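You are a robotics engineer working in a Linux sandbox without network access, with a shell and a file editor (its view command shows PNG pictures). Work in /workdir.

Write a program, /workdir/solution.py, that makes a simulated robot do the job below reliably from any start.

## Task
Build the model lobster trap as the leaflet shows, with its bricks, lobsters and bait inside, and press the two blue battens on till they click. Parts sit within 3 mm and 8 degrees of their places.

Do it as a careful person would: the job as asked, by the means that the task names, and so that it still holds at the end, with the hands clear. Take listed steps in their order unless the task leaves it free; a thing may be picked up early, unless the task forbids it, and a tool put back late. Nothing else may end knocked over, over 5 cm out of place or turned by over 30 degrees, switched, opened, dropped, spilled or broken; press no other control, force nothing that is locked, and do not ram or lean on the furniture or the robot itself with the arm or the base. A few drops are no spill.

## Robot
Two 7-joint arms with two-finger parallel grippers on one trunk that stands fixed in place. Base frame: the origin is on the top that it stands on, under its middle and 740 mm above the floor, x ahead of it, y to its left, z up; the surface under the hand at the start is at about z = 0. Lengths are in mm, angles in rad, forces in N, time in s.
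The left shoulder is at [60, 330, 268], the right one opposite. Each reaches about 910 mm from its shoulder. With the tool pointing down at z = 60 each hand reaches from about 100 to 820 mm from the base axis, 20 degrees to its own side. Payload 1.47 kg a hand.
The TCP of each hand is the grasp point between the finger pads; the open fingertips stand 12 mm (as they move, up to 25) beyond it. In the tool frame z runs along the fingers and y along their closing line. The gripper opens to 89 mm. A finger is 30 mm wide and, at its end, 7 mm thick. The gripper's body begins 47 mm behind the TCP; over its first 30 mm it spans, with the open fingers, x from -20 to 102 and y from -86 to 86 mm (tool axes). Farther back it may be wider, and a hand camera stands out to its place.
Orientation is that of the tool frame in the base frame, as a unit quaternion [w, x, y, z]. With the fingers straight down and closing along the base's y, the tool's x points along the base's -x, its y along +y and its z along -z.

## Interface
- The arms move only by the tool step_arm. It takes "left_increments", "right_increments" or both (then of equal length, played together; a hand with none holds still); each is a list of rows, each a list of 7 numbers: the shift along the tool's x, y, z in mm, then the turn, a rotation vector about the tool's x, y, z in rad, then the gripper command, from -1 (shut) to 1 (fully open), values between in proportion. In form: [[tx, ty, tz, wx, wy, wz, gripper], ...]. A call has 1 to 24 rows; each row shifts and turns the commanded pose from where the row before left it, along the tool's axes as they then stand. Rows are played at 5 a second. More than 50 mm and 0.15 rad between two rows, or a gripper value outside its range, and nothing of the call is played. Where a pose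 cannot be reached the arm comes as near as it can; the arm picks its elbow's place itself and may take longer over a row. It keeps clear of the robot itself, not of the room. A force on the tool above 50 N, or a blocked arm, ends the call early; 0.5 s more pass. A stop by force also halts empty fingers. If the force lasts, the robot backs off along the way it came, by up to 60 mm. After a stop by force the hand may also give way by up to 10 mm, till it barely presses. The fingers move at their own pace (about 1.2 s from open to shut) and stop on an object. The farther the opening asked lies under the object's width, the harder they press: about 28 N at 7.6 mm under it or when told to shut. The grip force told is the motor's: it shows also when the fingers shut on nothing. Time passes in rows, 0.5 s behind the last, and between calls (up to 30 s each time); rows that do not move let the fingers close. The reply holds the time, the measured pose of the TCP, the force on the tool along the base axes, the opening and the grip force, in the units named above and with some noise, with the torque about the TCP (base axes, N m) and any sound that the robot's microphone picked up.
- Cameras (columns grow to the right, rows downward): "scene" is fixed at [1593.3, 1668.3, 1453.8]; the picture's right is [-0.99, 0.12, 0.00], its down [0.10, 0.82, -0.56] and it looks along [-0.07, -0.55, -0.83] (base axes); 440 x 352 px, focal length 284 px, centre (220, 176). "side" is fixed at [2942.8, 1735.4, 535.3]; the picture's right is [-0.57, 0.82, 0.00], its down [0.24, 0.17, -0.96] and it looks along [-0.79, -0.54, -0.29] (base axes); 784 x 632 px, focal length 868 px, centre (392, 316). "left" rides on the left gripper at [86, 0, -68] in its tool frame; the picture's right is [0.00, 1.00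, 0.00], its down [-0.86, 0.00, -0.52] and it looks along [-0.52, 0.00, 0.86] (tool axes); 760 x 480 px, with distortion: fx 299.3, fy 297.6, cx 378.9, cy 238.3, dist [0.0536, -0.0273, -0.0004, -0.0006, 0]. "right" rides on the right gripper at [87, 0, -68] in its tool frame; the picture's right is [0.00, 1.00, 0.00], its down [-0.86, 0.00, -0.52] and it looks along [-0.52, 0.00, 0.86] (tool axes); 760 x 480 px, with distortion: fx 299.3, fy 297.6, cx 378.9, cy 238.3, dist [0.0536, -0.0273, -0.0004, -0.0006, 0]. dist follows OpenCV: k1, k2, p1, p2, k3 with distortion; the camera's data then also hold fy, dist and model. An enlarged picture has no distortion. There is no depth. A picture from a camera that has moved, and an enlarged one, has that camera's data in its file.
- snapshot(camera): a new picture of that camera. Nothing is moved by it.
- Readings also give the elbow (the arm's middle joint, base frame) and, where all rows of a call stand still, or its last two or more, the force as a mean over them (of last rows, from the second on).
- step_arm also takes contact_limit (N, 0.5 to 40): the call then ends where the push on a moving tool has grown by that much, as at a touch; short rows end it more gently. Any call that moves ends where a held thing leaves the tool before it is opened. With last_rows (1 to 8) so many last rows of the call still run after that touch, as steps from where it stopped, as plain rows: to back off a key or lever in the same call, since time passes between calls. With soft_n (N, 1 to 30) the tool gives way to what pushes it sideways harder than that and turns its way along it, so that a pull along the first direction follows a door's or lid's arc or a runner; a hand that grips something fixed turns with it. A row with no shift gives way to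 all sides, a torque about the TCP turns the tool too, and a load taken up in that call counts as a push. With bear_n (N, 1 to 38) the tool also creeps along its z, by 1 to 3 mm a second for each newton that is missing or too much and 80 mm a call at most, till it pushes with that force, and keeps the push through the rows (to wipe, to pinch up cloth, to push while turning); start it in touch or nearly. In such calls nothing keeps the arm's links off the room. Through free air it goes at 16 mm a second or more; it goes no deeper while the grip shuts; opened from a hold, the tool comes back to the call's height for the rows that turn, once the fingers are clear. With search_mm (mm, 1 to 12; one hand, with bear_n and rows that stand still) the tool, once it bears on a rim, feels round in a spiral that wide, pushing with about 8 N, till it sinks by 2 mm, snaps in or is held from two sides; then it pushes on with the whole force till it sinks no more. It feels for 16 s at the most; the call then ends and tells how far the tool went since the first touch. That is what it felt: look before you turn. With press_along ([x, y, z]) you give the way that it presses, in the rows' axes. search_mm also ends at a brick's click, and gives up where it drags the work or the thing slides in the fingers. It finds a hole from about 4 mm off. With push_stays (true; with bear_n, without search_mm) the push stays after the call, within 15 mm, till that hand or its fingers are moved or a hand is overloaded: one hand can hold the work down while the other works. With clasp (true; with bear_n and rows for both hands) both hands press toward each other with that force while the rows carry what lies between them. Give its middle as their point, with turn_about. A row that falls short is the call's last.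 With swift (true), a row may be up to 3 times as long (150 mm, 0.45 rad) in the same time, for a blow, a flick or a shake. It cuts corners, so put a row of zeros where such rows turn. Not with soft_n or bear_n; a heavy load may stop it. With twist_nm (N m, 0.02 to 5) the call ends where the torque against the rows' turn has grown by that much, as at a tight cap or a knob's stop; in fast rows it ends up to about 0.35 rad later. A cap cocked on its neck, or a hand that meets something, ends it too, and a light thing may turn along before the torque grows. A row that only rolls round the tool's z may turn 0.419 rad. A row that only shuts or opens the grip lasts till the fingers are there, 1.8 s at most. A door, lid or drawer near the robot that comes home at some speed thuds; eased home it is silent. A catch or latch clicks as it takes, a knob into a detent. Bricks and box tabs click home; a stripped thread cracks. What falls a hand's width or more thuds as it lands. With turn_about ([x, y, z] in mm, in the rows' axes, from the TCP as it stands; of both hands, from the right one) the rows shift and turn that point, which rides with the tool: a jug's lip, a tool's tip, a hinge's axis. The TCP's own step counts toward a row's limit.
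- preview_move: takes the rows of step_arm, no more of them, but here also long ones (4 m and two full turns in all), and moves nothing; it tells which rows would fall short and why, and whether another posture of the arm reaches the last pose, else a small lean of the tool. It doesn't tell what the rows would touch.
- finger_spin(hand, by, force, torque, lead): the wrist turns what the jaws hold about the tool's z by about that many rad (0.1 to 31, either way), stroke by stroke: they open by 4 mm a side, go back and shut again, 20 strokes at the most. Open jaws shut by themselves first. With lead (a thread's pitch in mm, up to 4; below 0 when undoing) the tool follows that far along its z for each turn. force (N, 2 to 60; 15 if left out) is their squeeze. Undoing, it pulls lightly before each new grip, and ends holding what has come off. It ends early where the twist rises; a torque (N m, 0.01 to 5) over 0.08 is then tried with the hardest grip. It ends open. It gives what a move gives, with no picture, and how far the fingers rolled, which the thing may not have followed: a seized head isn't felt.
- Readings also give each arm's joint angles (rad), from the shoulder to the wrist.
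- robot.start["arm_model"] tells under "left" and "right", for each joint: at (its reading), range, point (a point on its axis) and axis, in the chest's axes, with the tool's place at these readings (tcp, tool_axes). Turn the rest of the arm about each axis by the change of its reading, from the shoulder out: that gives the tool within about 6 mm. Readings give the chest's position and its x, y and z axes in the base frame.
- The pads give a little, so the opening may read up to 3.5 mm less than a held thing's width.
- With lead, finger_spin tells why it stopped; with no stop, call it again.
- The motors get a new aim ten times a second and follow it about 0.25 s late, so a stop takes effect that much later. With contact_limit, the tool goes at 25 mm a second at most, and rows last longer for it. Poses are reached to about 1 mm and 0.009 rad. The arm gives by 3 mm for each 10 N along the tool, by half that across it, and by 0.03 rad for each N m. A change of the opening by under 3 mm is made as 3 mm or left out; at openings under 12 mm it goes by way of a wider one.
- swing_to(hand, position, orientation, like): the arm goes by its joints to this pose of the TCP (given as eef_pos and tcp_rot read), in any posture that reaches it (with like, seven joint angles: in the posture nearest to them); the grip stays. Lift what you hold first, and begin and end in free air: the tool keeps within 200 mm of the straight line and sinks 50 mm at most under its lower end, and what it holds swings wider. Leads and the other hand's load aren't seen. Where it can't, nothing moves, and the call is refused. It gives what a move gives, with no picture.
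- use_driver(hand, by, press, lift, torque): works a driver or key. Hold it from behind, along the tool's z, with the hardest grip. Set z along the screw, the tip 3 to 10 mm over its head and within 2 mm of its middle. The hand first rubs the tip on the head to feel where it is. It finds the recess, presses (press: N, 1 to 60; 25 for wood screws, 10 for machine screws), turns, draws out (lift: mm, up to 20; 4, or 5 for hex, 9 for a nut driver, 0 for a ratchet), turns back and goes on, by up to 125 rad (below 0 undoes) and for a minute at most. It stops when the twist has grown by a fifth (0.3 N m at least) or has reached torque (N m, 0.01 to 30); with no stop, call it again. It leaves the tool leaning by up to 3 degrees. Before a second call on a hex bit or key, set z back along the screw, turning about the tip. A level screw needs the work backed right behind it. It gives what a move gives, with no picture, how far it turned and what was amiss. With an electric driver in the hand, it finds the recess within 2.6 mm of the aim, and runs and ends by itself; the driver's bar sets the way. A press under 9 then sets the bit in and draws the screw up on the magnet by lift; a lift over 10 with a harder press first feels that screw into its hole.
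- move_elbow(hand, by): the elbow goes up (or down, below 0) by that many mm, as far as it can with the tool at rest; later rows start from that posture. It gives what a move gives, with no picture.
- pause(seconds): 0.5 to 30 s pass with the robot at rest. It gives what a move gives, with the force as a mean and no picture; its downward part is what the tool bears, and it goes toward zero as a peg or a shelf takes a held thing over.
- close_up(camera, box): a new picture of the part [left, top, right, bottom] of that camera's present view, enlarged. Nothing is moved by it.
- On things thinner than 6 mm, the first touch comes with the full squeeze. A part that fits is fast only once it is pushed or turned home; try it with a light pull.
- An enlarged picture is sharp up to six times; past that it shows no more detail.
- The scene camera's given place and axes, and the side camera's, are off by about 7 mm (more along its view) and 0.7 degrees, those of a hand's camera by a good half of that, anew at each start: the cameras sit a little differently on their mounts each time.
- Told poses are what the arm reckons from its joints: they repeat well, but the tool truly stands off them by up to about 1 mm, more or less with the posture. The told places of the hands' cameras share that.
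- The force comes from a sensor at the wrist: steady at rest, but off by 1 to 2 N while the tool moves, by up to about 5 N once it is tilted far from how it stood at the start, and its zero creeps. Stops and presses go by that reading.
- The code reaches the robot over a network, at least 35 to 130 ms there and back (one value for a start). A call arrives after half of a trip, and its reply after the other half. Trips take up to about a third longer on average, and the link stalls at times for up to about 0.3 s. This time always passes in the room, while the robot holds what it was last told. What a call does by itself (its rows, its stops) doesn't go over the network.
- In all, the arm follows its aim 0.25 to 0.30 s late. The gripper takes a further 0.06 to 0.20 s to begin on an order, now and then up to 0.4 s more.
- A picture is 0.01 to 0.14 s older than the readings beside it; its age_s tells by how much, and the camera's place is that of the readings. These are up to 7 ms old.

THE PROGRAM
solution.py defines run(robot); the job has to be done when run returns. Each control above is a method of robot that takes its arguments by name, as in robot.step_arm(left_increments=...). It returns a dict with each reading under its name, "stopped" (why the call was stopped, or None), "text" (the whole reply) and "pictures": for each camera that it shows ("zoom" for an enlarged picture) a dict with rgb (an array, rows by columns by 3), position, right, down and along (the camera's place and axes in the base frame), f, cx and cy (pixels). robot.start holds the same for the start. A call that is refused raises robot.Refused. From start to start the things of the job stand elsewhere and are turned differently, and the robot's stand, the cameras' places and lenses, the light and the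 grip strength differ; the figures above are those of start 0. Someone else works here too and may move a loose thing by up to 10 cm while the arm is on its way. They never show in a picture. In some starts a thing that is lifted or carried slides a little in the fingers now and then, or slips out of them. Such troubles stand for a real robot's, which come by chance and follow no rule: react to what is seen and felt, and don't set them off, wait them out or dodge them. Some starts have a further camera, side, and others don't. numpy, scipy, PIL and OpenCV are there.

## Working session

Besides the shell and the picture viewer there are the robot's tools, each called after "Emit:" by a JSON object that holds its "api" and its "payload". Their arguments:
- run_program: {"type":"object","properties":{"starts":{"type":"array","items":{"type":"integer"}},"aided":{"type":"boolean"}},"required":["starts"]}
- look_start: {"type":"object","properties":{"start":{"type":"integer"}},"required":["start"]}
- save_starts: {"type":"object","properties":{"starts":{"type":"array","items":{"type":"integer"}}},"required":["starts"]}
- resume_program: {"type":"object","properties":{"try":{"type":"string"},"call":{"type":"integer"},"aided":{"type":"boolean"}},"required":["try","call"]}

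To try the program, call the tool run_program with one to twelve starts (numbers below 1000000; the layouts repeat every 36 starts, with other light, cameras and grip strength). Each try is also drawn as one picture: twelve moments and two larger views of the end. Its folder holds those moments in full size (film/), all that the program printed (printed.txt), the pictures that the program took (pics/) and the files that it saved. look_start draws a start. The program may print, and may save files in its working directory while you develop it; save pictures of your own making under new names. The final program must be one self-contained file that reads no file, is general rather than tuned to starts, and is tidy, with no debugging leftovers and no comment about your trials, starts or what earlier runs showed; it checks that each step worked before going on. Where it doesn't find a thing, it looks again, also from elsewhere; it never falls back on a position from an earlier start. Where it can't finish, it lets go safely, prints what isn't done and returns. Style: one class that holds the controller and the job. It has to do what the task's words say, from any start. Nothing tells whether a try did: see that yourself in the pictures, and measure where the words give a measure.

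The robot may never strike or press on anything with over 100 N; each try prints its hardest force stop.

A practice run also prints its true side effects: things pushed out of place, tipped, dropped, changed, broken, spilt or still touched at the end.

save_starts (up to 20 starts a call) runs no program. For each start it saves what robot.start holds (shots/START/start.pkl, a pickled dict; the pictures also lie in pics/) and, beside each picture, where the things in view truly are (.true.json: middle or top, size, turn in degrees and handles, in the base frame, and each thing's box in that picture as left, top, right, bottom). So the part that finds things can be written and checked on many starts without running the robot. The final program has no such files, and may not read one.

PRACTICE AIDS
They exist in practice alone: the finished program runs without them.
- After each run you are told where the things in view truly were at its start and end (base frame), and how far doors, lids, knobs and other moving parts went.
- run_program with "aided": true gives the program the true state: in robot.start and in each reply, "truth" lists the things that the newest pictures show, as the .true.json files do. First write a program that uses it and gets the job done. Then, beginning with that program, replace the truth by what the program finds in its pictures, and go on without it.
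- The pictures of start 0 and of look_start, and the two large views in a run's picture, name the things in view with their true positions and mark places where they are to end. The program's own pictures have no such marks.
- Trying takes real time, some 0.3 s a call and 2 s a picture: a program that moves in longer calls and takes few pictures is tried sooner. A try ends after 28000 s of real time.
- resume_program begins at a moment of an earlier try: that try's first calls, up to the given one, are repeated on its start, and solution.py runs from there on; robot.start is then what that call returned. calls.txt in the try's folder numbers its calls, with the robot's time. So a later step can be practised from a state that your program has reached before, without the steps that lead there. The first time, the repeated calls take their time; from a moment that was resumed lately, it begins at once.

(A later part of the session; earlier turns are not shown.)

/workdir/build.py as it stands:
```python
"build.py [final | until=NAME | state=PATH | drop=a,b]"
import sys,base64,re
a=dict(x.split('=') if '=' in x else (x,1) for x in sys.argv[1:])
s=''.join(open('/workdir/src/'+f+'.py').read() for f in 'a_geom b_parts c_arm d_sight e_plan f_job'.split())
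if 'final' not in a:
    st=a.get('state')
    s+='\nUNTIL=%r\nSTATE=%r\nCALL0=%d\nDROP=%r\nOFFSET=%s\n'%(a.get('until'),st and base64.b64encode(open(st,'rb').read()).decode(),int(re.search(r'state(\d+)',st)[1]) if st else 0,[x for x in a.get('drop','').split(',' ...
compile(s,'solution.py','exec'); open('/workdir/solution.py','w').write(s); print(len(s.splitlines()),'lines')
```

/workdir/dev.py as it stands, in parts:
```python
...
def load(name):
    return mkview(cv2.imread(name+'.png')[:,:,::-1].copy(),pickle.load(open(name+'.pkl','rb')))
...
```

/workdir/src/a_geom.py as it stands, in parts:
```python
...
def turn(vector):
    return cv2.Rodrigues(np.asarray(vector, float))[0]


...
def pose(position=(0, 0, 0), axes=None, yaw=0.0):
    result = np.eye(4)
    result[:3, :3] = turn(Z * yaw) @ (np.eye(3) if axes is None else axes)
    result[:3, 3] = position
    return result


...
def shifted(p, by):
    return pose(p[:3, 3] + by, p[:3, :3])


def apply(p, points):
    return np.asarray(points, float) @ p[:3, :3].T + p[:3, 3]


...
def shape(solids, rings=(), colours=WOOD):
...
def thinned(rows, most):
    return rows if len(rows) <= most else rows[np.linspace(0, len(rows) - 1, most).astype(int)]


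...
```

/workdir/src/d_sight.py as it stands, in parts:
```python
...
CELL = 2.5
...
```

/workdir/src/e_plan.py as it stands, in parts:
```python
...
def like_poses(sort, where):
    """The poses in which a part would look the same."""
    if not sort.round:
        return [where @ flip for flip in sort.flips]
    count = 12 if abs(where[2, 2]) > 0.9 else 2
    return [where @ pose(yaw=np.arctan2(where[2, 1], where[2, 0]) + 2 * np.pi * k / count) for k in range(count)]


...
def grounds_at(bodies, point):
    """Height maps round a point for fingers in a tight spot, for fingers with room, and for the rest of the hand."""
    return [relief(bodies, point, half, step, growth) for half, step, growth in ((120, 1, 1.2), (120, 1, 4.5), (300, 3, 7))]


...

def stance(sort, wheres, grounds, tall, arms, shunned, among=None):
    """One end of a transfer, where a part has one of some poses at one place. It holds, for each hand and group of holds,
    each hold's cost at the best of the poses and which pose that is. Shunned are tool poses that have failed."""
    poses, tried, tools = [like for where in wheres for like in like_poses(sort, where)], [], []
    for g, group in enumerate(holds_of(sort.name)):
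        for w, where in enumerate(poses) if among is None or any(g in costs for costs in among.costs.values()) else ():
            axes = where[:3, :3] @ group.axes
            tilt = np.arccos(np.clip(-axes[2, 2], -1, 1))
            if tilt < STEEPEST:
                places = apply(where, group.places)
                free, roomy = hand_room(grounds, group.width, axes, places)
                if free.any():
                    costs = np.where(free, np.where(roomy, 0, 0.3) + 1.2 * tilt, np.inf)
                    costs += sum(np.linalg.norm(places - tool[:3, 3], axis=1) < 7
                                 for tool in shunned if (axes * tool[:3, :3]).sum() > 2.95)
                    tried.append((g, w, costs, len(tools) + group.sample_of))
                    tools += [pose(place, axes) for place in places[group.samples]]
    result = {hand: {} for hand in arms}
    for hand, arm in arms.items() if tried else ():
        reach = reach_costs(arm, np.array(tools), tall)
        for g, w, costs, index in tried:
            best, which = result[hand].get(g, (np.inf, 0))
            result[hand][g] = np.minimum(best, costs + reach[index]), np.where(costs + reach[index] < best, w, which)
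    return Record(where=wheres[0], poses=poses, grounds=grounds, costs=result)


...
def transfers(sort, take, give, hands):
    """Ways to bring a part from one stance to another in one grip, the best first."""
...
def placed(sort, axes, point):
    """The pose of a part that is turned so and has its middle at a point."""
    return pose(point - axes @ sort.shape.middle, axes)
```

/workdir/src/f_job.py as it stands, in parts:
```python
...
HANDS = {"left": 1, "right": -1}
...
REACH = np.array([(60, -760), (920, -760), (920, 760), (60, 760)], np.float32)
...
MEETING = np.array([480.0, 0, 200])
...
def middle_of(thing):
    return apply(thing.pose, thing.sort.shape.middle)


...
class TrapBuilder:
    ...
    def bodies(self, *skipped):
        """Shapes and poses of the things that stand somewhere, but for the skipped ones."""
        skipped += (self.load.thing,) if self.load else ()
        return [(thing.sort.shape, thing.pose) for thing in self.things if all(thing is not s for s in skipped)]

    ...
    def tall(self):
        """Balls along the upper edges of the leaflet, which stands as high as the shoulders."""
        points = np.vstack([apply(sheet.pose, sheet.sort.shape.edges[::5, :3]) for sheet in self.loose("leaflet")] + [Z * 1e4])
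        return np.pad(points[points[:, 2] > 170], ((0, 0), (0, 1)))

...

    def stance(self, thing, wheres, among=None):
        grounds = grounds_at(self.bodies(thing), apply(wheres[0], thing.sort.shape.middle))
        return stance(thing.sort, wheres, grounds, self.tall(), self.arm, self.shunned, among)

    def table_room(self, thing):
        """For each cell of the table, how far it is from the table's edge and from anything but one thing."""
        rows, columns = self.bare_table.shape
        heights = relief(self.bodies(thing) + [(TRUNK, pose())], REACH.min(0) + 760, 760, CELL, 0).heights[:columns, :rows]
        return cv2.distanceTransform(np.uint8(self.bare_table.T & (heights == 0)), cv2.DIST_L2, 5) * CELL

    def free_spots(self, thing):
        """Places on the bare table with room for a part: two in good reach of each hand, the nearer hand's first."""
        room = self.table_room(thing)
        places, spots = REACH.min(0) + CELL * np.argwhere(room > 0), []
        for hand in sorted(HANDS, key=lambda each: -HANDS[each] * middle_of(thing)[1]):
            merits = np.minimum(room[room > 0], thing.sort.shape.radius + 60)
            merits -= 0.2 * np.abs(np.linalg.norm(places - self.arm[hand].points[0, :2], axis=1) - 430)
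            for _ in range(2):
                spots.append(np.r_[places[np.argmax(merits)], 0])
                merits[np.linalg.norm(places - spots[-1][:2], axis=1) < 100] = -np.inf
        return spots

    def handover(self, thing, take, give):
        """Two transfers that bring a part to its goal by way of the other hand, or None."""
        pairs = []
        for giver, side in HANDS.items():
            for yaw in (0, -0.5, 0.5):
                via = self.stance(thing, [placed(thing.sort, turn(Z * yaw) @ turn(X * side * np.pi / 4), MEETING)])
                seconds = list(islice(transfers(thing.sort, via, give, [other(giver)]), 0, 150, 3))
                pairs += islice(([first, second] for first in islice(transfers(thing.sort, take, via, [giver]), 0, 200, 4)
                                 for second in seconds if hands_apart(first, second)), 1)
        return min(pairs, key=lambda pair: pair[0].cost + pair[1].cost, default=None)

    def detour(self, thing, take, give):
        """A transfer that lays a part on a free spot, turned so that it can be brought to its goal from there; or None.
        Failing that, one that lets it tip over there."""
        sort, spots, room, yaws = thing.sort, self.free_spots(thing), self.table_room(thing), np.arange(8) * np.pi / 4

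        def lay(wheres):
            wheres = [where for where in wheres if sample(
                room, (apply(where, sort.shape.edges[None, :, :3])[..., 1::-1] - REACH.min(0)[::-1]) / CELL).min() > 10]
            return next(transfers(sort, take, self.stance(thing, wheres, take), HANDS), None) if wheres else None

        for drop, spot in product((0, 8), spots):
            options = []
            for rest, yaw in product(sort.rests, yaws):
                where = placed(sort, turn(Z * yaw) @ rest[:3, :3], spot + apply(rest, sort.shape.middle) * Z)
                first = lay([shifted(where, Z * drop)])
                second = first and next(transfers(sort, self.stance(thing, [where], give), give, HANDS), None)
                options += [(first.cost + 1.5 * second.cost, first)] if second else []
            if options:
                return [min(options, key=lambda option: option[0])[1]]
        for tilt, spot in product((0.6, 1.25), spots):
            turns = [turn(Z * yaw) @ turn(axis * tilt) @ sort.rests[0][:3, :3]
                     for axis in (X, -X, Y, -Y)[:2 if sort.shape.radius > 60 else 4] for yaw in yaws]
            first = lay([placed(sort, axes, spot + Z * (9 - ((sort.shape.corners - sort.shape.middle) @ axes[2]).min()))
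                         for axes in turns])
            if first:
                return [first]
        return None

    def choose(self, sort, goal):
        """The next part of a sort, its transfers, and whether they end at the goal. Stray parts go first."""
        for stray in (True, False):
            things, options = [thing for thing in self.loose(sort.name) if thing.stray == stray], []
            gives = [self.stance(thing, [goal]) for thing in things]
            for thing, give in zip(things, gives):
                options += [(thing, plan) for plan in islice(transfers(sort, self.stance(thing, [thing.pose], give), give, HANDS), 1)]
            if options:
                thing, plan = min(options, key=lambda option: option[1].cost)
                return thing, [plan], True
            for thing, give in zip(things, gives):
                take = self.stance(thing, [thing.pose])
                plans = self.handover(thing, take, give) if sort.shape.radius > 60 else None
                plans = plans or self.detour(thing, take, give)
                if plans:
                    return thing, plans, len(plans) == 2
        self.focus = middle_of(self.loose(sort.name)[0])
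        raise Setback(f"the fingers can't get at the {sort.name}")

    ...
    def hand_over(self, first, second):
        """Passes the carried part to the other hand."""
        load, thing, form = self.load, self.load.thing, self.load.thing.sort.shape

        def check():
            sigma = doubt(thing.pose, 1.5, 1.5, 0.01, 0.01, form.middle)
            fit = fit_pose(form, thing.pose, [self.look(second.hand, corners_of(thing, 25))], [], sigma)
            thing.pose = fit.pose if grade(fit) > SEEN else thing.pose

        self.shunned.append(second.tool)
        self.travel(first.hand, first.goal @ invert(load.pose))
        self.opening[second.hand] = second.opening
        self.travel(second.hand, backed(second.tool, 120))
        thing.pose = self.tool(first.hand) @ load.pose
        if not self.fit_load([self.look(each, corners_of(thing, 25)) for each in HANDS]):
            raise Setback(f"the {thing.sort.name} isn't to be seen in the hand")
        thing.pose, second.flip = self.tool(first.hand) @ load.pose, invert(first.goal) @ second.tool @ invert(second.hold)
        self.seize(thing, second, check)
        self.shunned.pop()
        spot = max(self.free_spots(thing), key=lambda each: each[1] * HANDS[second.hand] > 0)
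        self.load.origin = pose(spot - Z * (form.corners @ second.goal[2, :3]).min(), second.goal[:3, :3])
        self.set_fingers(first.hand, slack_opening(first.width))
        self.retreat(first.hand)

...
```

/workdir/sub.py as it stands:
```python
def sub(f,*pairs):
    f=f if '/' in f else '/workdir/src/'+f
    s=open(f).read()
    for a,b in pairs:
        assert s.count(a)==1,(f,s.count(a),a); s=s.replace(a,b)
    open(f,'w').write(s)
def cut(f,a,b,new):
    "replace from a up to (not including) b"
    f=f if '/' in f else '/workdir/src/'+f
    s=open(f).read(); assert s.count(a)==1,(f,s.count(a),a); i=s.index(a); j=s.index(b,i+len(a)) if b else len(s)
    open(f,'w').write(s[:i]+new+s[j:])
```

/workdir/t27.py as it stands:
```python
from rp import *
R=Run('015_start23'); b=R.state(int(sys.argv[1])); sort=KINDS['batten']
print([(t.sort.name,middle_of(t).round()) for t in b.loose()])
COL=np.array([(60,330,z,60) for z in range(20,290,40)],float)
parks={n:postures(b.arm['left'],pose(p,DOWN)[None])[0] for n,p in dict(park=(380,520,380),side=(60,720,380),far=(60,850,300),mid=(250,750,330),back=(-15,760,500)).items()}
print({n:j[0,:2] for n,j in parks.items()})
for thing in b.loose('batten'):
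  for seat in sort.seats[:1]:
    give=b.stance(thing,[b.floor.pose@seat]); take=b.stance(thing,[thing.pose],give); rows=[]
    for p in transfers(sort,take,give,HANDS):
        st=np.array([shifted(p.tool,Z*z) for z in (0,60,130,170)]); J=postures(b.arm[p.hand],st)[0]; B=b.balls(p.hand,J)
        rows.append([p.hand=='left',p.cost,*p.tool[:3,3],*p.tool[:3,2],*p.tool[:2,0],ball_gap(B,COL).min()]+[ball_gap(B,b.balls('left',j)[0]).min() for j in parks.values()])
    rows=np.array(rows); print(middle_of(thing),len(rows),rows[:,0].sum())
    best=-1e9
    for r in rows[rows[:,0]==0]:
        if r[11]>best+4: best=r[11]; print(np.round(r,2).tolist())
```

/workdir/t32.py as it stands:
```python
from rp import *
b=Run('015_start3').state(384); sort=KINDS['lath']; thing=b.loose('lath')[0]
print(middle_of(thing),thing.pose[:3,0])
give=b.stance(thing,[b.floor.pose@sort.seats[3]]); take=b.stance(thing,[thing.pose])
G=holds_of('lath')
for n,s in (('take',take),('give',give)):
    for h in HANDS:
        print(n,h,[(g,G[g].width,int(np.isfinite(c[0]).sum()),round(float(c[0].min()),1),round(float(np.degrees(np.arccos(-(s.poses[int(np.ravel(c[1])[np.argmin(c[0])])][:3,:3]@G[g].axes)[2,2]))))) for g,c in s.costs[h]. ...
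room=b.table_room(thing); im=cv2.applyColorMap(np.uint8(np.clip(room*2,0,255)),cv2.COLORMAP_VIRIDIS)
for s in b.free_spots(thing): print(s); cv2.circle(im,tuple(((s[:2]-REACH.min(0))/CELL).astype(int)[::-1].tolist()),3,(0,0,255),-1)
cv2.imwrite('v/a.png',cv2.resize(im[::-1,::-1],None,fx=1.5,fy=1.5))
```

View /workdir/v/a.png

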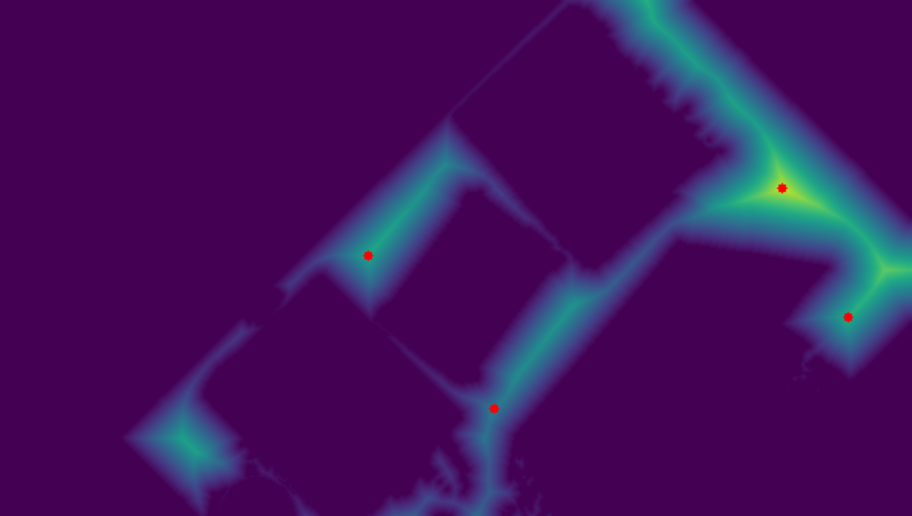

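```bash
cd /workdir && python - <<'E'
from sub import *
cut('f_job.py','    def free_spots(','    def handover(','''    def free_spots(self, thing, axes, room, hands):
        """For each hand, the two best poses in its reach in which a part that is turned so would lie on the bare table.
        Each comes with the room round it."""
        form, spots = thing.sort.shape, []
        points, half = (thinned(form.edges[:, :3], 120) - form.middle) @ axes.T, int(form.radius / CELL) + 1
        footprint = np.zeros((2 * half + 1,) * 2, np.uint8)
        footprint[tuple(np.rint(points[:, :2] / CELL).astype(int).T + half)] = 1
        room = cv2.erode(room, footprint, borderValue=0).ravel()[self.bare_table.T.ravel()]
        places, height = REACH.min(0) + CELL * np.argwhere(self.bare_table.T), -((form.corners - form.middle) @ axes[2]).min()
        for hand in hands:
            merits = np.minimum(room, 70) - 500 * (room < 10)
            merits -= 0.2 * np.abs(np.linalg.norm(places - self.arm[hand].points[0, :2], axis=1) - 430)
            for _ in range(2):
                best = np.argmax(merits)
                spots.append((placed(thing.sort, axes, np.r_[places[best], height]), room[best]))
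                merits[np.linalg.norm(places - places[best], axis=1) < 100] = -np.inf
        return spots

    def layings(self, thing, take, turns, drop):
        """Transfers that let a part go a little above the bare table in one of some turns; in batches, the best spots first."""
        room, hands = self.table_room(thing), sorted(HANDS, key=lambda each: -HANDS[each] * middle_of(thing)[1])
        for spots in zip(*(self.free_spots(thing, axes, room, hands) for axes in turns)):
            stances = [self.stance(thing, shifted(where, Z * drop), take) for where, around in spots if around >= 10]
            yield [plan for each in stances for plan in islice(transfers(thing.sort, take, each, HANDS), 1)]

''')
cut('f_job.py','    def detour(','    def choose(','''    def detour(self, thing, take, give):
        """A transfer that lays a part on a free spot, turned so that it can be brought to its goal from there; or None.
        Failing that, one that lets it tip over there."""
        sort, spins = thing.sort, [turn(Z * k * np.pi / 4) for k in range(8)]
        for drop in (0, 8):
            for firsts in self.layings(thing, take, [spin @ rest[:3, :3] for spin in spins for rest in sort.rests], drop):
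                options = [(first.cost + 1.5 * second.cost, first) for first in firsts for second in islice(
                    transfers(sort, self.stance(thing, shifted(first.goal, -Z * drop), give), give, HANDS), 1)]
                if options:
                    return [min(options, key=lambda option: option[0])[1]]
        for tilt in (0.6, 1.25):
            leans = [turn(axis * tilt) @ sort.rests[0][:3, :3] for axis in (X, -X, Y, -Y)[:2 if sort.shape.radius > 60 else 4]]
            for firsts in self.layings(thing, take, [spin @ lean for spin in spins for lean in leans], 9):
                if firsts:
                    return [min(firsts, key=lambda first: first.cost)]
        return None

''')
cut('f_job.py','    def stance(','    def table_room(','''    def stance(self, thing, where, among=None):
        grounds = grounds_at(self.bodies(thing), apply(where, thing.sort.shape.middle))
        return stance(thing.sort, where, grounds, self.tall(), self.arm, self.shunned, among)

''')
sub('f_job.py',("self.stance(thing, [placed(thing.sort, turn(Z * yaw) @ turn(X * side * np.pi / 4), MEETING)])","self.stance(thing, placed(thing.sort, turn(Z * yaw) @ turn(X * side * np.pi / 4), MEETING))"),
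("self.stance(thing, [goal])","self.stance(thing, goal)"),("self.stance(thing, [thing.pose], give)","self.stance(thing, thing.pose, give)"),("take = self.stance(thing, [thing.pose])","take = self.stance(thing, thing.pose)"),
('''        spot = max(self.free_spots(thing), key=lambda each: each[1] * HANDS[second.hand] > 0)
        self.load.origin = pose(spot - Z * (form.corners @ second.goal[2, :3]).min(), second.goal[:3, :3])
''','''        self.load.origin = self.free_spots(thing, second.goal[:3, :3], self.table_room(thing), [second.hand])[0][0]
'''))
sub('e_plan.py',("def stance(sort, wheres,","def stance(sort, place,"),
('''where a part has one of some poses at one place. It holds, for each hand and group of holds,
    each hold's cost at the best of the poses and which pose that is. Shunned are tool poses that have failed."""''','''where a part has a pose. It holds, for each hand and group of holds, each hold's cost
    at the best of the like poses and which pose that is. Shunned are tool poses that have failed."""'''),
("[like for where in wheres for like in like_poses(sort, where)], [], []","like_poses(sort, place), [], []"),("Record(where=wheres[0],","Record(where=place,"),
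("tools += [pose(place, axes) for place in places[group.samples]]","tools += [pose(each, axes) for each in places[group.samples]]"))
E
sed -i 's/\[b.floor.pose@\(sort.seats\[3\]\|seat\)\]/b.floor.pose@\1/; s/\[thing.pose\]/thing.pose/' t27.py t32.py
time python t_all.py 015_start3 015_start23 014_start22 015_start4 015_start6 014_start7; python t_plan.py 015_start3 384 lath 3 | tail -1; cat t_fall.py | head -40
```

```text
015_start3 bea:r1.4 lob:l0.3 lob:l1.0 bri:l2.0 bri:l3.3> bri:l1.1 sid:r0.4 sid:r0.5 end:r0.4 end:r0.7 net:r0.5 lat:r2.5 lat:l3.4 lat:l3.6 lat:l4.3> lat:r0.7 buo:l1.9 bat:r1.9 bat:r4.5
015_start23 bea:r1.3 lob:l0.3 lob:l1.0 bri:l1.2 bri:l1.9 sid:r0.2 sid:r0.0 end:l0.2 end:r0.6 net:l0.5 lat:r0.7 lat:r0.8 lat:r1.2 lat:r2.4 buo:l1.9 bat:r1.7 bat:r4.3
014_start22 bea:l0.4 lob:l0.6 lob:l0.7 bri:l1.3 bri:l2.6> bri:l1.5 sid:r0.2 sid:r0.2 end:l0.3 end:l0.1 net:l0.1 lat:r0.7 lat:r0.7 lat:r0.7 lat:r0.7 buo:l0.4 bat:l0.5 bat:l0.6
015_start4 bea:l0.2 lob:l0.2 lob:l0.2 bri:l1.2 bri:l1.2 sid:r0.3 sid:r0.2 end:l0.2 end:l0.1 net:l0.1 lat:r0.8 lat:r0.8 lat:r0.8 lat:r0.8 buo:l0.3> buo:l2.3 bat:l0.4 bat:l0.5
015_start6 bea:l0.2 lob:l0.2 lob:l0.2 bri:l1.1 bri:l1.2 sid:r0.0 sid:r0.6 end:l0.1 end:l0.2 net:l0.1 lat:r0.6 lat:r0.7 lat:r0.8 lat:r0.9 buo:l0.4> buo:l2.3 bat:l0.3 bat:l0.7
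014_start7 bea:l0.2 lob:l0.2 lob:l0.2 bri:l1.7 bri:l3.2> bri:l1.0 sid:r0.2 sid:r0.2 end:l0.3 end:l0.1 net:l0.1 lat:r0.8 lat:r0.8 lat:r0.7 lat:r0.7 buo:l0.3 bat:l0.7 bat:l0.5
lath left 4.25 18 28 [ 765. -140.   30.] z [ 0.47 -0.52 -0.71] to [ 490. -308.   12.] z [ 0.5  -0.5  -0.71] False 14.2s
"t_fall.py RUN name x y views.. : offline test of the fallen-part finder"
from t7 import *
def test(run,name,point,ns,state=None):
    R=Run(run); st=state or max(int(f.split('state')[-1][:-4]) for f in glob.glob(R.dir+'/state*.pkl')); b=R.state(st)
    d=pickle.load(open(R.dir+'/state%d.pkl'%st,'rb'))
    vs=[R.view(n) for n in ns]
    for v in vs: v.pose=twisted(v.told,b.mount[v.hand]); v.cast=d['cast'][v.hand]
    others=[(f,w,0) for f,w in b.bodies()]; t=time.process_time()
    fits=locate_fallen(KINDS[name],vs,b.area_round(np.r_[point,0],260),others)
    print(run,name,'%.1fs'%(time.process_time()-t),[('%.2f/%.2f'%(f.share,f.tint),apply(f.pose,KINDS[name].shape.middle).round(),f.pose[:3,2].round(2)) for f in fits[:3]])
    return [crop(v,KINDS[name].shape,[fits[0].pose]) for v in vs[:2]] if fits else []
if __name__=='__main__':
    montage(test('012_start1','side panel',(387,-245),(103,104,105))+test('012_start6','bead',(506,45),(46,47,49)),4)
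real	2m17.351s
user	2m17.041s
sys	0m0.356s
```

```bash
cd /workdir && python build.py && rm -rf src_019 && cp -r src src_019; cat sm.sh; nproc; df -h . | tail -1
```

```text
2212 lines
#!/bin/bash
# sm.sh RUNPREFIX : setbacks and oddities per start
for d in runs/$1_start*; do echo "== $d $(tail -1 $d/log.txt | cut -c1-60) done $(grep -c DONE $d/log.txt) retries $(grep -c 'lower.*True' $d/log.txt)"; grep "SETBACK\|FORCED\|Error\|hand_over\|set_down\|leant\|stopped in.*force on the tool was\|blocked\|thud" $d/log.txt | sed 's/  */ /g' | cut -c1-${2:-150} | head -${3:-12}; done
2
/dev/vda        252G  4.5G   77G   6% /
```

Emit:
{"api": "run_program", "payload": {"starts": [3,23,6,12,13,14,15,16,17,18,19,20], "aided": true}}

```text
start 3: the program ran to its end; ended at 604 s after 246 calls; force stops 0; side effects: none; picture: runs/019_start3/film.png
truly, at the start (base frame, mm): trap floor middle [441.0, -24.0, 23.0], turned 143.0 degrees; side panel middle [620.0, -270.0, 52.0], turned 132.0 degrees; side panel middle [583.0, -304.0, 52.0], turned 132.0 degrees; top lath middle [765.0, -139.0, 30.0], turned 132.0 degrees; top lath middle [731.0, -170.0, 30.0], turned 132.0 degrees; top lath middle [697.0, -201.0, 30.0], turned 132.0 degrees; top lath middle [663.0, -232.0, 30.0], turned 132.0 degrees; end frame middle [262.0, 71.0, 61.0], turned 135.0 degrees; end frame middle [198.0, 134.0, 61.0], turned 135.0 degrees; net frame middle [230.0, 102.0, 53.0], turned 135.0 degrees; ballast brick middle [413.0, 315.0, 12.0], turned -46.0 degrees; toy lobster middle [385.0, 230.0, 21.0], turned 135.0 degrees; ballast brick middle [286.0, 223.0, 27.0], turned 135.0 degrees; toy lobster middle [307.0, 308.0, 21.0], turned 135.0 degrees; bait bead middle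 [240.0, 276.0, 32.0], turned 135.0 degrees; model buoy middle [205.0, 311.0, 53.0], turned 135.0 degrees
truly, at the end (base frame, mm): trap floor middle [441.0, -24.0, 23.0], turned 143.0 degrees; side panel middle [620.0, -270.0, 52.0], turned 132.0 degrees; side panel middle [583.0, -304.0, 52.0], turned 132.0 degrees; top lath middle [765.0, -139.0, 30.0], turned 132.0 degrees; top lath middle [731.0, -170.0, 30.0], turned 132.0 degrees; top lath middle [697.0, -201.0, 30.0], turned 132.0 degrees; top lath middle [663.0, -232.0, 30.0], turned 132.0 degrees; end frame middle [262.0, 71.0, 61.0], turned 135.0 degrees; end frame middle [198.0, 134.0, 61.0], turned 135.0 degrees; net frame middle [230.0, 102.0, 53.0], turned 135.0 degrees; ballast brick middle [413.0, 315.0, 12.0], turned -46.0 degrees; toy lobster middle [385.0, 230.0, 21.0], turned 135.0 degrees; ballast brick middle [286.0, 223.0, 27.0], turned 135.0 degrees; toy lobster middle [307.0, 308.0, 21.0], turned 135.0 degrees; bait bead middle [240.0, 276.0, 32.0], turned 135.0 degrees; model buoy middle [205.0, 311.0, 53.0], turned 135.0 degrees
Stopped because the bead isn't where it was. Not fitted: bead, lobster, lobster, brick, brick, side panel, side panel, end frame, end frame, net frame, lath, lath, lath, lath, buoy, batten, batten.

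start 23: the program ran to its end; ended at 1495 s after 696 calls; force stops 0; side effects: none; picture: runs/019_start23/film.png
truly, at the start (base frame, mm): trap floor middle [461.0, 7.0, 23.0], turned -129.0 degrees; side panel middle [614.0, -275.0, 52.0], turned 142.0 degrees; side panel middle [583.0, -315.0, 52.0], turned 142.0 degrees; top lath middle [733.0, -120.0, 30.0], turned 142.0 degrees; top lath middle [705.0, -157.0, 30.0], turned 142.0 degrees; top lath middle [677.0, -193.0, 30.0], turned 142.0 degrees; top lath middle [649.0, -230.0, 30.0], turned 142.0 degrees; end frame middle [262.0, 71.0, 61.0], turned 135.0 degrees; end frame middle [198.0, 134.0, 61.0], turned 135.0 degrees; net frame middle [230.0, 103.0, 53.0], turned 135.0 degrees; ballast brick middle [359.0, 127.0, 27.0], turned 125.0 degrees; toy lobster middle [385.0, 230.0, 21.0], turned 135.0 degrees; ballast brick middle [286.0, 223.0, 27.0], turned 135.0 degrees; toy lobster middle [307.0, 308.0, 21.0], turned 135.0 degrees; bait bead middle [240.0, 276.0, 32.0], turned 135.0 degrees; model buoy middle [205.0, 311.0, 53.0], turned 135.0 degrees
truly, at the end (base frame, mm): trap floor middle [462.0, 8.0, 23.0], turned -129.0 degrees; side panel middle [400.0, 58.0, 55.0], turned 51.0 degrees; side panel middle [524.0, -42.0, 55.0], turned 51.0 degrees; top lath middle [503.0, -26.0, 107.0], turned -129.0 degrees; top lath middle [476.0, -4.0, 107.0], turned -129.0 degrees; top lath middle [448.0, 19.0, 107.0], turned -129.0 degrees; top lath middle [420.0, 42.0, 107.0], turned -129.0 degrees; end frame middle [389.0, -81.0, 64.0], turned 51.0 degrees; end frame middle [534.0, 97.0, 64.0], turned 51.0 degrees; net frame middle [462.0, 8.0, 56.0], turned 51.0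 degrees; ballast brick middle [457.0, 86.0, 15.0], turned 51.0 degrees; toy lobster middle [399.0, -13.0, 19.0], turned -129.0 degrees; ballast brick middle [539.0, 18.0, 15.0], turned 51.0 degrees; toy lobster middle [454.0, -58.0, 19.0], turned -129.0 degrees; bait bead middle [499.0, 53.0, 20.0], turned 28.0 degrees; model buoy middle [462.0, 8.0, 138.0], turned 128.0 degrees

start 6: the program ran to its end; ended at 1005 s after 523 calls; force stops 0; side effects: none; picture: runs/019_start6/film.png
truly, at the start (base frame, mm): trap floor middle [563.0, 51.0, 23.0], turned 5.0 degrees; side panel middle [450.0, -249.0, 52.0], turned 88.0 degrees; side panel middle [400.0, -247.0, 52.0], turned 88.0 degrees; top lath middle [646.0, -255.0, 30.0], turned 88.0 degrees; top lath middle [600.0, -254.0, 30.0], turned 88.0 degrees; top lath middle [554.0, -252.0, 30.0], turned 88.0 degrees; top lath middle [508.0, -251.0, 30.0], turned 88.0 degrees; end frame middle [435.0, 265.0, 61.0], turned 90.0 degrees; end frame middle [435.0, 355.0, 61.0], turned 90.0 degrees; net frame middle [435.0, 310.0, 53.0], turned 90.0 degrees; ballast brick middle [560.0, 270.0, 27.0], turned 90.0 degrees; toy lobster middle [635.0, 290.0, 21.0], turned 90.0 degrees; ballast brick middle [566.0, 328.0, 27.0], turned -169.0 degrees; toy lobster middle [635.0, 400.0, 21.0], turned 90.0 degrees; bait bead middle [539.0, 455.0, 32.0], turned -131.0 degrees; model buoy middle [569.0, 577.0, 15.0], turned -1.0 degrees
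truly, at the end (base frame, mm): trap floor middle [563.0, 51.0, 23.0], turned 5.0 degrees; side panel middle [555.0, 131.0, 55.0], turned 5.0 degrees; side panel middle [571.0, -29.0, 55.0], turned 5.0 degrees; top lath middle [558.0, 105.0, 107.0], turned 5.0 degrees; top lath middle [565.0, 33.0, 107.0], turned -175.0 degrees; top lath middle [562.0, 69.0, 107.0], turned -175.0 degrees; top lath middle [568.0, -3.0, 107.0], turned -175.0 degrees; end frame middle [449.0, 40.0, 64.0], turned -175.0 degrees; end frame middle [678.0, 61.0, 64.0], turned -175.0 degrees; net frame middle [563.0, 52.0, 56.0], turned -175.0 degrees; ballast brick middle [502.0, 98.0, 15.0], turned 5.0 degrees; toy lobster middle [622.0, 20.0, 19.0], turned 5.0 degrees; ballast brick middle [511.0, -8.0, 15.0], turned 5.0 degrees; toy lobster middle [616.0, 92.0, 19.0], turned 6.0 degrees; bait bead middle [506.0, 46.0, 20.0], turned -47.0 degrees; model buoy middle [563.0, 52.0, 138.0], turned 100.0 degrees

start 12: the program ran to its end; ended at 850 s after 459 calls; force stops 0; side effects: none; picture: runs/019_start12/film.png
truly, at the start (base frame, mm): trap floor middle [491.0, -45.0, 23.0], turned 88.0 degrees; side panel middle [437.0, -347.0, 52.0], turned 88.0 degrees; side panel middle [387.0, -345.0, 52.0], turned 88.0 degrees; top lath middle [633.0, -354.0, 30.0], turned 88.0 degrees; top lath middle [587.0, -352.0, 30.0], turned 88.0 degrees; top lath middle [541.0, -351.0, 30.0], turned 88.0 degrees; top lath middle [495.0, -349.0, 30.0], turned 88.0 degrees; end frame middle [440.0, 162.0, 61.0], turned 91.0 degrees; end frame middle [439.0, 252.0, 61.0], turned 91.0 degrees; net frame middle [440.0, 207.0, 53.0], turned 91.0 degrees; ballast brick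 middle [565.0, 170.0, 27.0], turned 91.0 degrees; toy lobster middle [640.0, 191.0, 21.0], turned 91.0 degrees; ballast brick middle [564.0, 255.0, 27.0], turned 91.0 degrees; toy lobster middle [638.0, 301.0, 21.0], turned 91.0 degrees; bait bead middle [581.0, 350.0, 32.0], turned 64.0 degrees; model buoy middle [639.0, 478.0, 15.0], turned -105.0 degrees
truly, at the end (base frame, mm): trap floor middle [490.0, -44.0, 23.0], turned 88.0 degrees; side panel middle [570.0, -47.0, 55.0], turned 88.0 degrees; side panel middle [410.0, -42.0, 55.0], turned 88.0 degrees; top lath middle [437.0, -43.0, 107.0], turned 88.0 degrees; top lath middle [473.0, -44.0, 107.0], turned 89.0 degrees; top lath middle [508.0, -45.0, 107.0], turned 89.0 degrees; top lath middle [545.0, -46.0, 107.0], turned 88.0 degrees; end frame middle [487.0, -160.0, 64.0], turned -92.0 degrees; end frame middle [494.0, 70.0, 64.0], turned 88.0 degrees; net frame middle [491.0, -44.0, 56.0], turned -92.0 degrees; ballast brick middle [541.0, -104.0, 15.0], turned 88.0 degrees; toy lobster middle [528.0, 10.0, 19.0], turned 89.0 degrees; ballast brick middle [435.0, -100.0, 15.0], turned 88.0 degrees; toy lobster middle [456.0, 13.0, 19.0], turned 88.0 degrees; bait bead middle [488.0, -102.0, 20.0], turned -170.0 degrees; model buoy middle [491.0, -44.0, 138.0], turned 133.0 degrees

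start 13: the program ran to its end; ended at 840 s after 469 calls; force stops 0; side effects: none; picture: runs/019_start13/film.png
truly, at the start (base frame, mm): trap floor middle [486.0, 71.0, 23.0], turned 83.0 degrees; side panel middle [436.0, -226.0, 52.0], turned 91.0 degrees; side panel middle [386.0, -227.0, 52.0], turned 91.0 degrees; top lath middle [632.0, -224.0, 30.0], turned 91.0 degrees; top lath middle [586.0, -224.0, 30.0], turned 91.0 degrees; top lath middle [540.0, -225.0, 30.0], turned 91.0 degrees; top lath middle [494.0, -226.0, 30.0], turned 91.0 degrees; end frame middle [435.0, 265.0, 61.0], turned 90.0 degrees; end frame middle [435.0, 355.0, 61.0], turned 90.0 degrees; net frame middle [435.0, 310.0, 53.0], turned 90.0 degrees; ballast brick middle [560.0, 270.0, 27.0], turned 90.0 degrees; toy lobster middle [635.0, 290.0, 21.0], turned 90.0 degrees; ballast brick middle [560.0, 355.0, 27.0], turned 90.0 degrees; toy lobster middle [635.0, 400.0, 21.0], turned 90.0 degrees; bait bead middle [543.0, 419.0, 32.0], turned -107.0 degrees; model buoy middle [619.0, 472.0, 33.0], turned 20.0 degrees
truly, at the end (base frame, mm): trap floor middle [488.0, 69.0, 23.0], turned 83.0 degrees; side panel middle [409.0, 79.0, 55.0], turned 83.0 degrees; side panel middle [568.0, 58.0, 55.0], turned 83.0 degrees; top lath middle [435.0, 76.0, 107.0], turned 83.0 degrees; top lath middle [470.0, 71.0, 107.0], turned 82.0 degrees; top lath middle [541.0, 62.0, 107.0], turned 82.0 degrees; top lath middle [507.0, 67.0, 107.0], turned 82.0 degrees; end frame middle [503.0, 182.0, 64.0], turned 83.0 degrees; end frame middle [473.0, -45.0, 64.0], turned -98.0 degrees; net frame middle [488.0, 69.0, 56.0], turned 83.0 degrees; ballast brick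 middle [427.0, 18.0, 15.0], turned 82.0 degrees; toy lobster middle [460.0, 129.0, 19.0], turned 83.0 degrees; ballast brick middle [534.0, 5.0, 15.0], turned 83.0 degrees; toy lobster middle [531.0, 120.0, 19.0], turned 83.0 degrees; bait bead middle [481.0, 12.0, 20.0], turned 60.0 degrees; model buoy middle [488.0, 68.0, 138.0], turned 126.0 degrees

start 14: the program ran to its end; ended at 782 s after 435 calls; force stops 0; side effects: none; picture: runs/019_start14/film.png
truly, at the start (base frame, mm): trap floor middle [490.0, 58.0, 23.0], turned 91.0 degrees; side panel middle [442.0, -240.0, 52.0], turned 93.0 degrees; side panel middle [392.0, -242.0, 52.0], turned 93.0 degrees; top lath middle [638.0, -231.0, 30.0], turned 93.0 degrees; top lath middle [592.0, -233.0, 30.0], turned 93.0 degrees; top lath middle [546.0, -235.0, 30.0], turned 93.0 degrees; top lath middle [500.0, -237.0, 30.0], turned 93.0 degrees; end frame middle [435.0, 265.0, 61.0], turned 90.0 degrees; end frame middle [435.0, 355.0, 61.0], turned 90.0 degrees; net frame middle [435.0, 310.0, 53.0], turned 90.0 degrees; ballast brick middle [560.0, 270.0, 27.0], turned 90.0 degrees; toy lobster middle [635.0, 290.0, 21.0], turned 90.0 degrees; ballast brick middle [560.0, 355.0, 27.0], turned 90.0 degrees; toy lobster middle [635.0, 400.0, 21.0], turned 90.0 degrees; bait bead middle [531.0, 428.0, 32.0], turned -101.0 degrees; model buoy middle [565.0, 475.0, 53.0], turned 90.0 degrees
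truly, at the end (base frame, mm): trap floor middle [490.0, 58.0, 23.0], turned 91.0 degrees; side panel middle [410.0, 56.0, 55.0], turned 91.0 degrees; side panel middle [570.0, 60.0, 55.0], turned 91.0 degrees; top lath middle [508.0, 58.0, 107.0], turned 91.0 degrees; top lath middle [545.0, 60.0, 107.0], turned 91.0 degrees; top lath middle [472.0, 57.0, 107.0], turned 91.0 degrees; top lath middle [436.0, 57.0, 107.0], turned 91.0 degrees; end frame middle [488.0, 173.0, 64.0], turned 91.0 degrees; end frame middle [493.0, -57.0, 64.0], turned -89.0 degrees; net frame middle [490.0, 58.0, 56.0], turned 91.0 degrees; ballast brick middle [439.0, -1.0, 15.0], turned 91.0 degrees; toy lobster middle [525.0, 115.0, 19.0], turned 91.0 degrees; ballast brick middle [544.0, 1.0, 15.0], turned 91.0 degrees; toy lobster middle [453.0, 113.0, 19.0], turned 91.0 degrees; bait bead middle [492.0, 1.0, 20.0], turned -20.0 degrees; model buoy middle [490.0, 58.0, 138.0], turned -173.0 degrees

start 15: the program ran to its end; ended at 1116 s after 558 calls; force stops 0; side effects: none; picture: runs/019_start15/film.png
truly, at the start (base frame, mm): trap floor middle [525.0, 55.0, 23.0], turned 89.0 degrees; side panel middle [432.0, -228.0, 52.0], turned 90.0 degrees; side panel middle [382.0, -228.0, 52.0], turned 90.0 degrees; top lath middle [628.0, -229.0, 30.0], turned 90.0 degrees; top lath middle [582.0, -229.0, 30.0], turned 90.0 degrees; top lath middle [536.0, -229.0, 30.0], turned 90.0 degrees; top lath middle [490.0, -229.0, 30.0], turned 90.0 degrees; end frame middle [435.0, 265.0, 61.0], turned 90.0 degrees; end frame middle [435.0, 355.0, 61.0], turned 90.0 degrees; net frame middle [435.0, 310.0, 53.0], turned 90.0 degrees; ballast brick middle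 [543.0, 200.0, 12.0], turned -174.0 degrees; toy lobster middle [635.0, 290.0, 21.0], turned 90.0 degrees; ballast brick middle [560.0, 355.0, 27.0], turned 90.0 degrees; toy lobster middle [635.0, 400.0, 21.0], turned 90.0 degrees; bait bead middle [565.0, 425.0, 32.0], turned 90.0 degrees; model buoy middle [636.0, 472.0, 33.0], turned 43.0 degrees
truly, at the end (base frame, mm): trap floor middle [525.0, 55.0, 23.0], turned 88.0 degrees; side panel middle [445.0, 57.0, 55.0], turned 88.0 degrees; side panel middle [605.0, 52.0, 55.0], turned -91.0 degrees; top lath middle [472.0, 56.0, 107.0], turned 88.0 degrees; top lath middle [508.0, 55.0, 107.0], turned -92.0 degrees; top lath middle [544.0, 54.0, 107.0], turned 88.0 degrees; top lath middle [579.0, 53.0, 107.0], turned 88.0 degrees; end frame middle [529.0, 170.0, 64.0], turned 88.0 degrees; end frame middle [522.0, -60.0, 64.0], turned -92.0 degrees; net frame middle [526.0, 55.0, 56.0], turned 89.0 degrees; ballast brick middle [471.0, -1.0, 15.0], turned 89.0 degrees; toy lobster middle [563.0, 110.0, 19.0], turned 89.0 degrees; ballast brick middle [577.0, -4.0, 15.0], turned 88.0 degrees; toy lobster middle [490.0, 112.0, 19.0], turned 89.0 degrees; bait bead middle [524.0, -2.0, 20.0], turned 88.0 degrees; model buoy middle [525.0, 55.0, 138.0], turned 97.0 degrees

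start 16: the program ran to its end; ended at 818 s after 441 calls; force stops 0; side effects: none; picture: runs/019_start16/film.png
truly, at the start (base frame, mm): trap floor middle [522.0, -24.0, 23.0], turned 85.0 degrees; side panel middle [445.0, -336.0, 52.0], turned 86.0 degrees; side panel middle [395.0, -332.0, 52.0], turned 86.0 degrees; top lath middle [641.0, -351.0, 30.0], turned 86.0 degrees; top lath middle [595.0, -347.0, 30.0], turned 86.0 degrees; top lath middle [549.0, -344.0, 30.0], turned 86.0 degrees; top lath middle [503.0, -340.0, 30.0], turned 86.0 degrees; end frame middle [435.0, 165.0, 61.0], turned 90.0 degrees; end frame middle [435.0, 255.0, 61.0], turned 90.0 degrees; net frame middle [435.0, 210.0, 53.0], turned 90.0 degrees; ballast brick middle [560.0, 170.0, 27.0], turned 90.0 degrees; toy lobster middle [635.0, 190.0, 21.0], turned 90.0 degrees; ballast brick middle [560.0, 255.0, 27.0], turned 90.0 degrees; toy lobster middle [635.0, 300.0, 21.0], turned 90.0 degrees; bait bead middle [565.0, 325.0, 32.0], turned 90.0 degrees; model buoy middle [565.0, 375.0, 53.0], turned 90.0 degrees
truly, at the end (base frame, mm): trap floor middle [521.0, -25.0, 23.0], turned 85.0 degrees; side panel middle [601.0, -32.0, 55.0], turned 85.0 degrees; side panel middle [442.0, -17.0, 55.0], turned 85.0 degrees; top lath middle [468.0, -19.0, 107.0], turned 85.0 degrees; top lath middle [540.0, -27.0, 107.0], turned 85.0 degrees; top lath middle [576.0, -30.0, 107.0], turned 85.0 degrees; top lath middle [504.0, -23.0, 107.0], turned 85.0 degrees; end frame middle [532.0, 90.0, 64.0], turned 85.0 degrees; end frame middle [511.0, -139.0, 64.0], turned -95.0 degrees; net frame middle [522.0, -25.0, 56.0], turned 85.0 degrees; ballast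 brick middle [463.0, -77.0, 15.0], turned 84.0 degrees; toy lobster middle [491.0, 34.0, 19.0], turned 84.0 degrees; ballast brick middle [570.0, -87.0, 15.0], turned 85.0 degrees; toy lobster middle [562.0, 28.0, 19.0], turned 85.0 degrees; bait bead middle [516.0, -83.0, 20.0], turned -116.0 degrees; model buoy middle [522.0, -25.0, 138.0], turned 8.0 degrees

start 17: the program ran to its end; ended at 548 s after 202 calls; force stops 0; side effects: none; picture: runs/019_start17/film.png
truly, at the start (base frame, mm): trap floor middle [530.0, 76.0, 23.0], turned 90.0 degrees; side panel middle [431.0, -219.0, 52.0], turned 91.0 degrees; side panel middle [381.0, -220.0, 52.0], turned 91.0 degrees; top lath middle [627.0, -216.0, 30.0], turned 91.0 degrees; top lath middle [581.0, -217.0, 30.0], turned 91.0 degrees; top lath middle [535.0, -218.0, 30.0], turned 91.0 degrees; top lath middle [489.0, -218.0, 30.0], turned 91.0 degrees; end frame middle [428.0, 265.0, 61.0], turned 94.0 degrees; end frame middle [422.0, 355.0, 61.0], turned 94.0 degrees; net frame middle [425.0, 310.0, 53.0], turned 94.0 degrees; ballast brick middle [468.0, 535.0, 12.0], turned -174.0 degrees; toy lobster middle [626.0, 303.0, 21.0], turned 94.0 degrees; ballast brick middle [553.0, 327.0, 27.0], turned -7.0 degrees; toy lobster middle [618.0, 413.0, 21.0], turned 94.0 degrees; bait bead middle [547.0, 433.0, 32.0], turned 94.0 degrees; model buoy middle [544.0, 483.0, 53.0], turned 94.0 degrees
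truly, at the end (base frame, mm): trap floor middle [530.0, 76.0, 23.0], turned 90.0 degrees; side panel middle [431.0, -219.0, 52.0], turned 91.0 degrees; side panel middle [381.0, -220.0, 52.0], turned 91.0 degrees; top lath middle [627.0, -216.0, 30.0], turned 91.0 degrees; top lath middle [581.0, -217.0, 30.0], turned 91.0 degrees; top lath middle [535.0, -218.0, 30.0], turned 91.0 degrees; top lath middle [489.0, -218.0, 30.0], turned 91.0 degrees; end frame middle [428.0, 265.0, 61.0], turned 94.0 degrees; end frame middle [422.0, 355.0, 61.0], turned 94.0 degrees; net frame middle [425.0, 310.0, 53.0], turned 94.0 degrees; ballast brick middle [468.0, 535.0, 12.0], turned -174.0 degrees; toy lobster middle [626.0, 303.0, 21.0], turned 94.0 degrees; ballast brick middle [553.0, 327.0, 27.0], turned -7.0 degrees; toy lobster middle [567.0, 132.0, 19.0], turned 90.0 degrees; bait bead middle [531.0, 18.0, 20.0], turned 93.0 degrees; model buoy middle [544.0, 483.0, 53.0], turned 94.0 degrees
Stopped because the fingers can't get at the lobster. Not fitted: lobster, brick, brick, side panel, side panel, end frame, end frame, net frame, lath, lath, lath, lath, buoy, batten, batten.

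start 18: the program ran to its end; ended at 880 s after 474 calls; force stops 0; side effects: none; picture: runs/019_start18/film.png
truly, at the start (base frame, mm): trap floor middle [502.0, -49.0, 23.0], turned 89.0 degrees; side panel middle [443.0, -337.0, 52.0], turned 85.0 degrees; side panel middle [393.0, -333.0, 52.0], turned 85.0 degrees; top lath middle [638.0, -356.0, 30.0], turned 85.0 degrees; top lath middle [592.0, -351.0, 30.0], turned 85.0 degrees; top lath middle [546.0, -347.0, 30.0], turned 85.0 degrees; top lath middle [501.0, -343.0, 30.0], turned 85.0 degrees; end frame middle [445.0, 162.0, 61.0], turned 93.0 degrees; end frame middle [441.0, 252.0, 61.0], turned 93.0 degrees; net frame middle [443.0, 207.0, 53.0], turned 93.0 degrees; ballast brick middle [551.0, 149.0, 27.0], turned 101.0 degrees; toy lobster middle [644.0, 198.0, 21.0], turned 93.0 degrees; ballast brick middle [566.0, 258.0, 27.0], turned 93.0 degrees; toy lobster middle [638.0, 307.0, 21.0], turned 93.0 degrees; bait bead middle [567.0, 328.0, 32.0], turned 93.0 degrees; model buoy middle [564.0, 378.0, 53.0], turned 93.0 degrees
truly, at the end (base frame, mm): trap floor middle [503.0, -49.0, 23.0], turned 89.0 degrees; side panel middle [583.0, -50.0, 55.0], turned 88.0 degrees; side panel middle [423.0, -46.0, 55.0], turned -92.0 degrees; top lath middle [449.0, -47.0, 107.0], turned 88.0 degrees; top lath middle [521.0, -49.0, 107.0], turned 88.0 degrees; top lath middle [558.0, -50.0, 107.0], turned 89.0 degrees; top lath middle [485.0, -48.0, 107.0], turned 88.0 degrees; end frame middle [500.0, -164.0, 64.0], turned 89.0 degrees; end frame middle [506.0, 66.0, 64.0], turned 88.0 degrees; net frame middle [503.0, -49.0, 56.0], turned -91.0 degrees; ballast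 brick middle [555.0, -108.0, 15.0], turned 88.0 degrees; toy lobster middle [468.0, 8.0, 19.0], turned 89.0 degrees; ballast brick middle [449.0, -105.0, 15.0], turned 89.0 degrees; toy lobster middle [541.0, 6.0, 19.0], turned 89.0 degrees; bait bead middle [502.0, -107.0, 20.0], turned -83.0 degrees; model buoy middle [503.0, -49.0, 138.0], turned 127.0 degrees

start 19: the program ran to its end; ended at 823 s after 279 calls; force stops 0; side effects: none; picture: runs/019_start19/film.png
truly, at the start (base frame, mm): trap floor middle [503.0, -40.0, 23.0], turned 96.0 degrees; side panel middle [428.0, -332.0, 52.0], turned 87.0 degrees; side panel middle [378.0, -330.0, 52.0], turned 87.0 degrees; top lath middle [624.0, -343.0, 30.0], turned 87.0 degrees; top lath middle [578.0, -340.0, 30.0], turned 87.0 degrees; top lath middle [532.0, -338.0, 30.0], turned 87.0 degrees; top lath middle [486.0, -335.0, 30.0], turned 87.0 degrees; end frame middle [441.0, 163.0, 61.0], turned 88.0 degrees; end frame middle [444.0, 253.0, 61.0], turned 88.0 degrees; net frame middle [442.0, 208.0, 53.0], turned 88.0 degrees; ballast brick middle [551.0, 141.0, 27.0], turned -151.0 degrees; toy lobster middle [642.0, 182.0, 21.0], turned 88.0 degrees; ballast brick middle [569.0, 249.0, 27.0], turned 88.0 degrees; toy lobster middle [645.0, 292.0, 21.0], turned 88.0 degrees; bait bead middle [548.0, 305.0, 32.0], turned 106.0 degrees; model buoy middle [557.0, 462.0, 15.0], turned -4.0 degrees
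truly, at the end (base frame, mm): trap floor middle [503.0, -40.0, 23.0], turned 96.0 degrees; side panel middle [428.0, -332.0, 52.0], turned 87.0 degrees; side panel middle [378.0, -330.0, 52.0], turned 87.0 degrees; top lath middle [624.0, -343.0, 30.0], turned 87.0 degrees; top lath middle [578.0, -340.0, 30.0], turned 87.0 degrees; top lath middle [532.0, -338.0, 30.0], turned 87.0 degrees; top lath middle [486.0, -335.0, 30.0], turned 87.0 degrees; end frame middle [441.0, 163.0, 61.0], turned 88.0 degrees; end frame middle [444.0, 253.0, 61.0], turned 88.0 degrees; net frame middle [442.0, 208.0, 53.0], turned 88.0 degrees; ballast brick middle [551.0, 141.0, 27.0], turned -151.0 degrees; toy lobster middle [642.0, 182.0, 21.0], turned 88.0 degrees; ballast brick middle [569.0, 249.0, 27.0], turned 88.0 degrees; toy lobster middle [645.0, 292.0, 21.0], turned 88.0 degrees; bait bead middle [548.0, 305.0, 32.0], turned 106.0 degrees; model buoy middle [557.0, 462.0, 15.0], turned -4.0 degrees
Stopped because a bead isn't to be found. Not fitted: bead, lobster, lobster, brick, brick, side panel, side panel, end frame, end frame, net frame, lath, lath, lath, lath, buoy, batten, batten.

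start 20: the program ran to its end; ended at 905 s after 479 calls; force stops 0; side effects: none; picture: runs/019_start20/film.png
truly, at the start (base frame, mm): trap floor middle [503.0, 18.0, 23.0], turned 86.0 degrees; side panel middle [429.0, -284.0, 52.0], turned 83.0 degrees; side panel middle [379.0, -277.0, 52.0], turned 83.0 degrees; top lath middle [623.0, -309.0, 30.0], turned 83.0 degrees; top lath middle [578.0, -303.0, 30.0], turned 83.0 degrees; top lath middle [532.0, -297.0, 30.0], turned 83.0 degrees; top lath middle [486.0, -291.0, 30.0], turned 83.0 degrees; end frame middle [435.0, 215.0, 61.0], turned 90.0 degrees; end frame middle [435.0, 305.0, 61.0], turned 90.0 degrees; net frame middle [435.0, 260.0, 53.0], turned 90.0 degrees; ballast brick middle [560.0, 220.0, 27.0], turned 90.0 degrees; toy lobster middle [635.0, 240.0, 21.0], turned 90.0 degrees; ballast brick middle [560.0, 291.0, 27.0], turned -15.0 degrees; toy lobster middle [635.0, 350.0, 21.0], turned 90.0 degrees; bait bead middle [565.0, 375.0, 32.0], turned 90.0 degrees; model buoy middle [565.0, 425.0, 53.0], turned 90.0 degrees
truly, at the end (base frame, mm): trap floor middle [504.0, 18.0, 23.0], turned 86.0 degrees; side panel middle [583.0, 12.0, 55.0], turned 86.0 degrees; side panel middle [424.0, 25.0, 55.0], turned 86.0 degrees; top lath middle [522.0, 17.0, 107.0], turned -95.0 degrees; top lath middle [558.0, 14.0, 107.0], turned -94.0 degrees; top lath middle [451.0, 23.0, 107.0], turned -95.0 degrees; top lath middle [487.0, 20.0, 107.0], turned -94.0 degrees; end frame middle [513.0, 133.0, 64.0], turned 85.0 degrees; end frame middle [495.0, -97.0, 64.0], turned -94.0 degrees; net frame middle [504.0, 18.0, 56.0], turned 86.0 degrees; ballast brick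 middle [446.0, -35.0, 15.0], turned 86.0 degrees; toy lobster middle [544.0, 71.0, 19.0], turned 85.0 degrees; ballast brick middle [552.0, -43.0, 15.0], turned -94.0 degrees; toy lobster middle [472.0, 77.0, 19.0], turned 86.0 degrees; bait bead middle [499.0, -40.0, 20.0], turned 72.0 degrees; model buoy middle [504.0, 18.0, 138.0], turned 2.0 degrees
```

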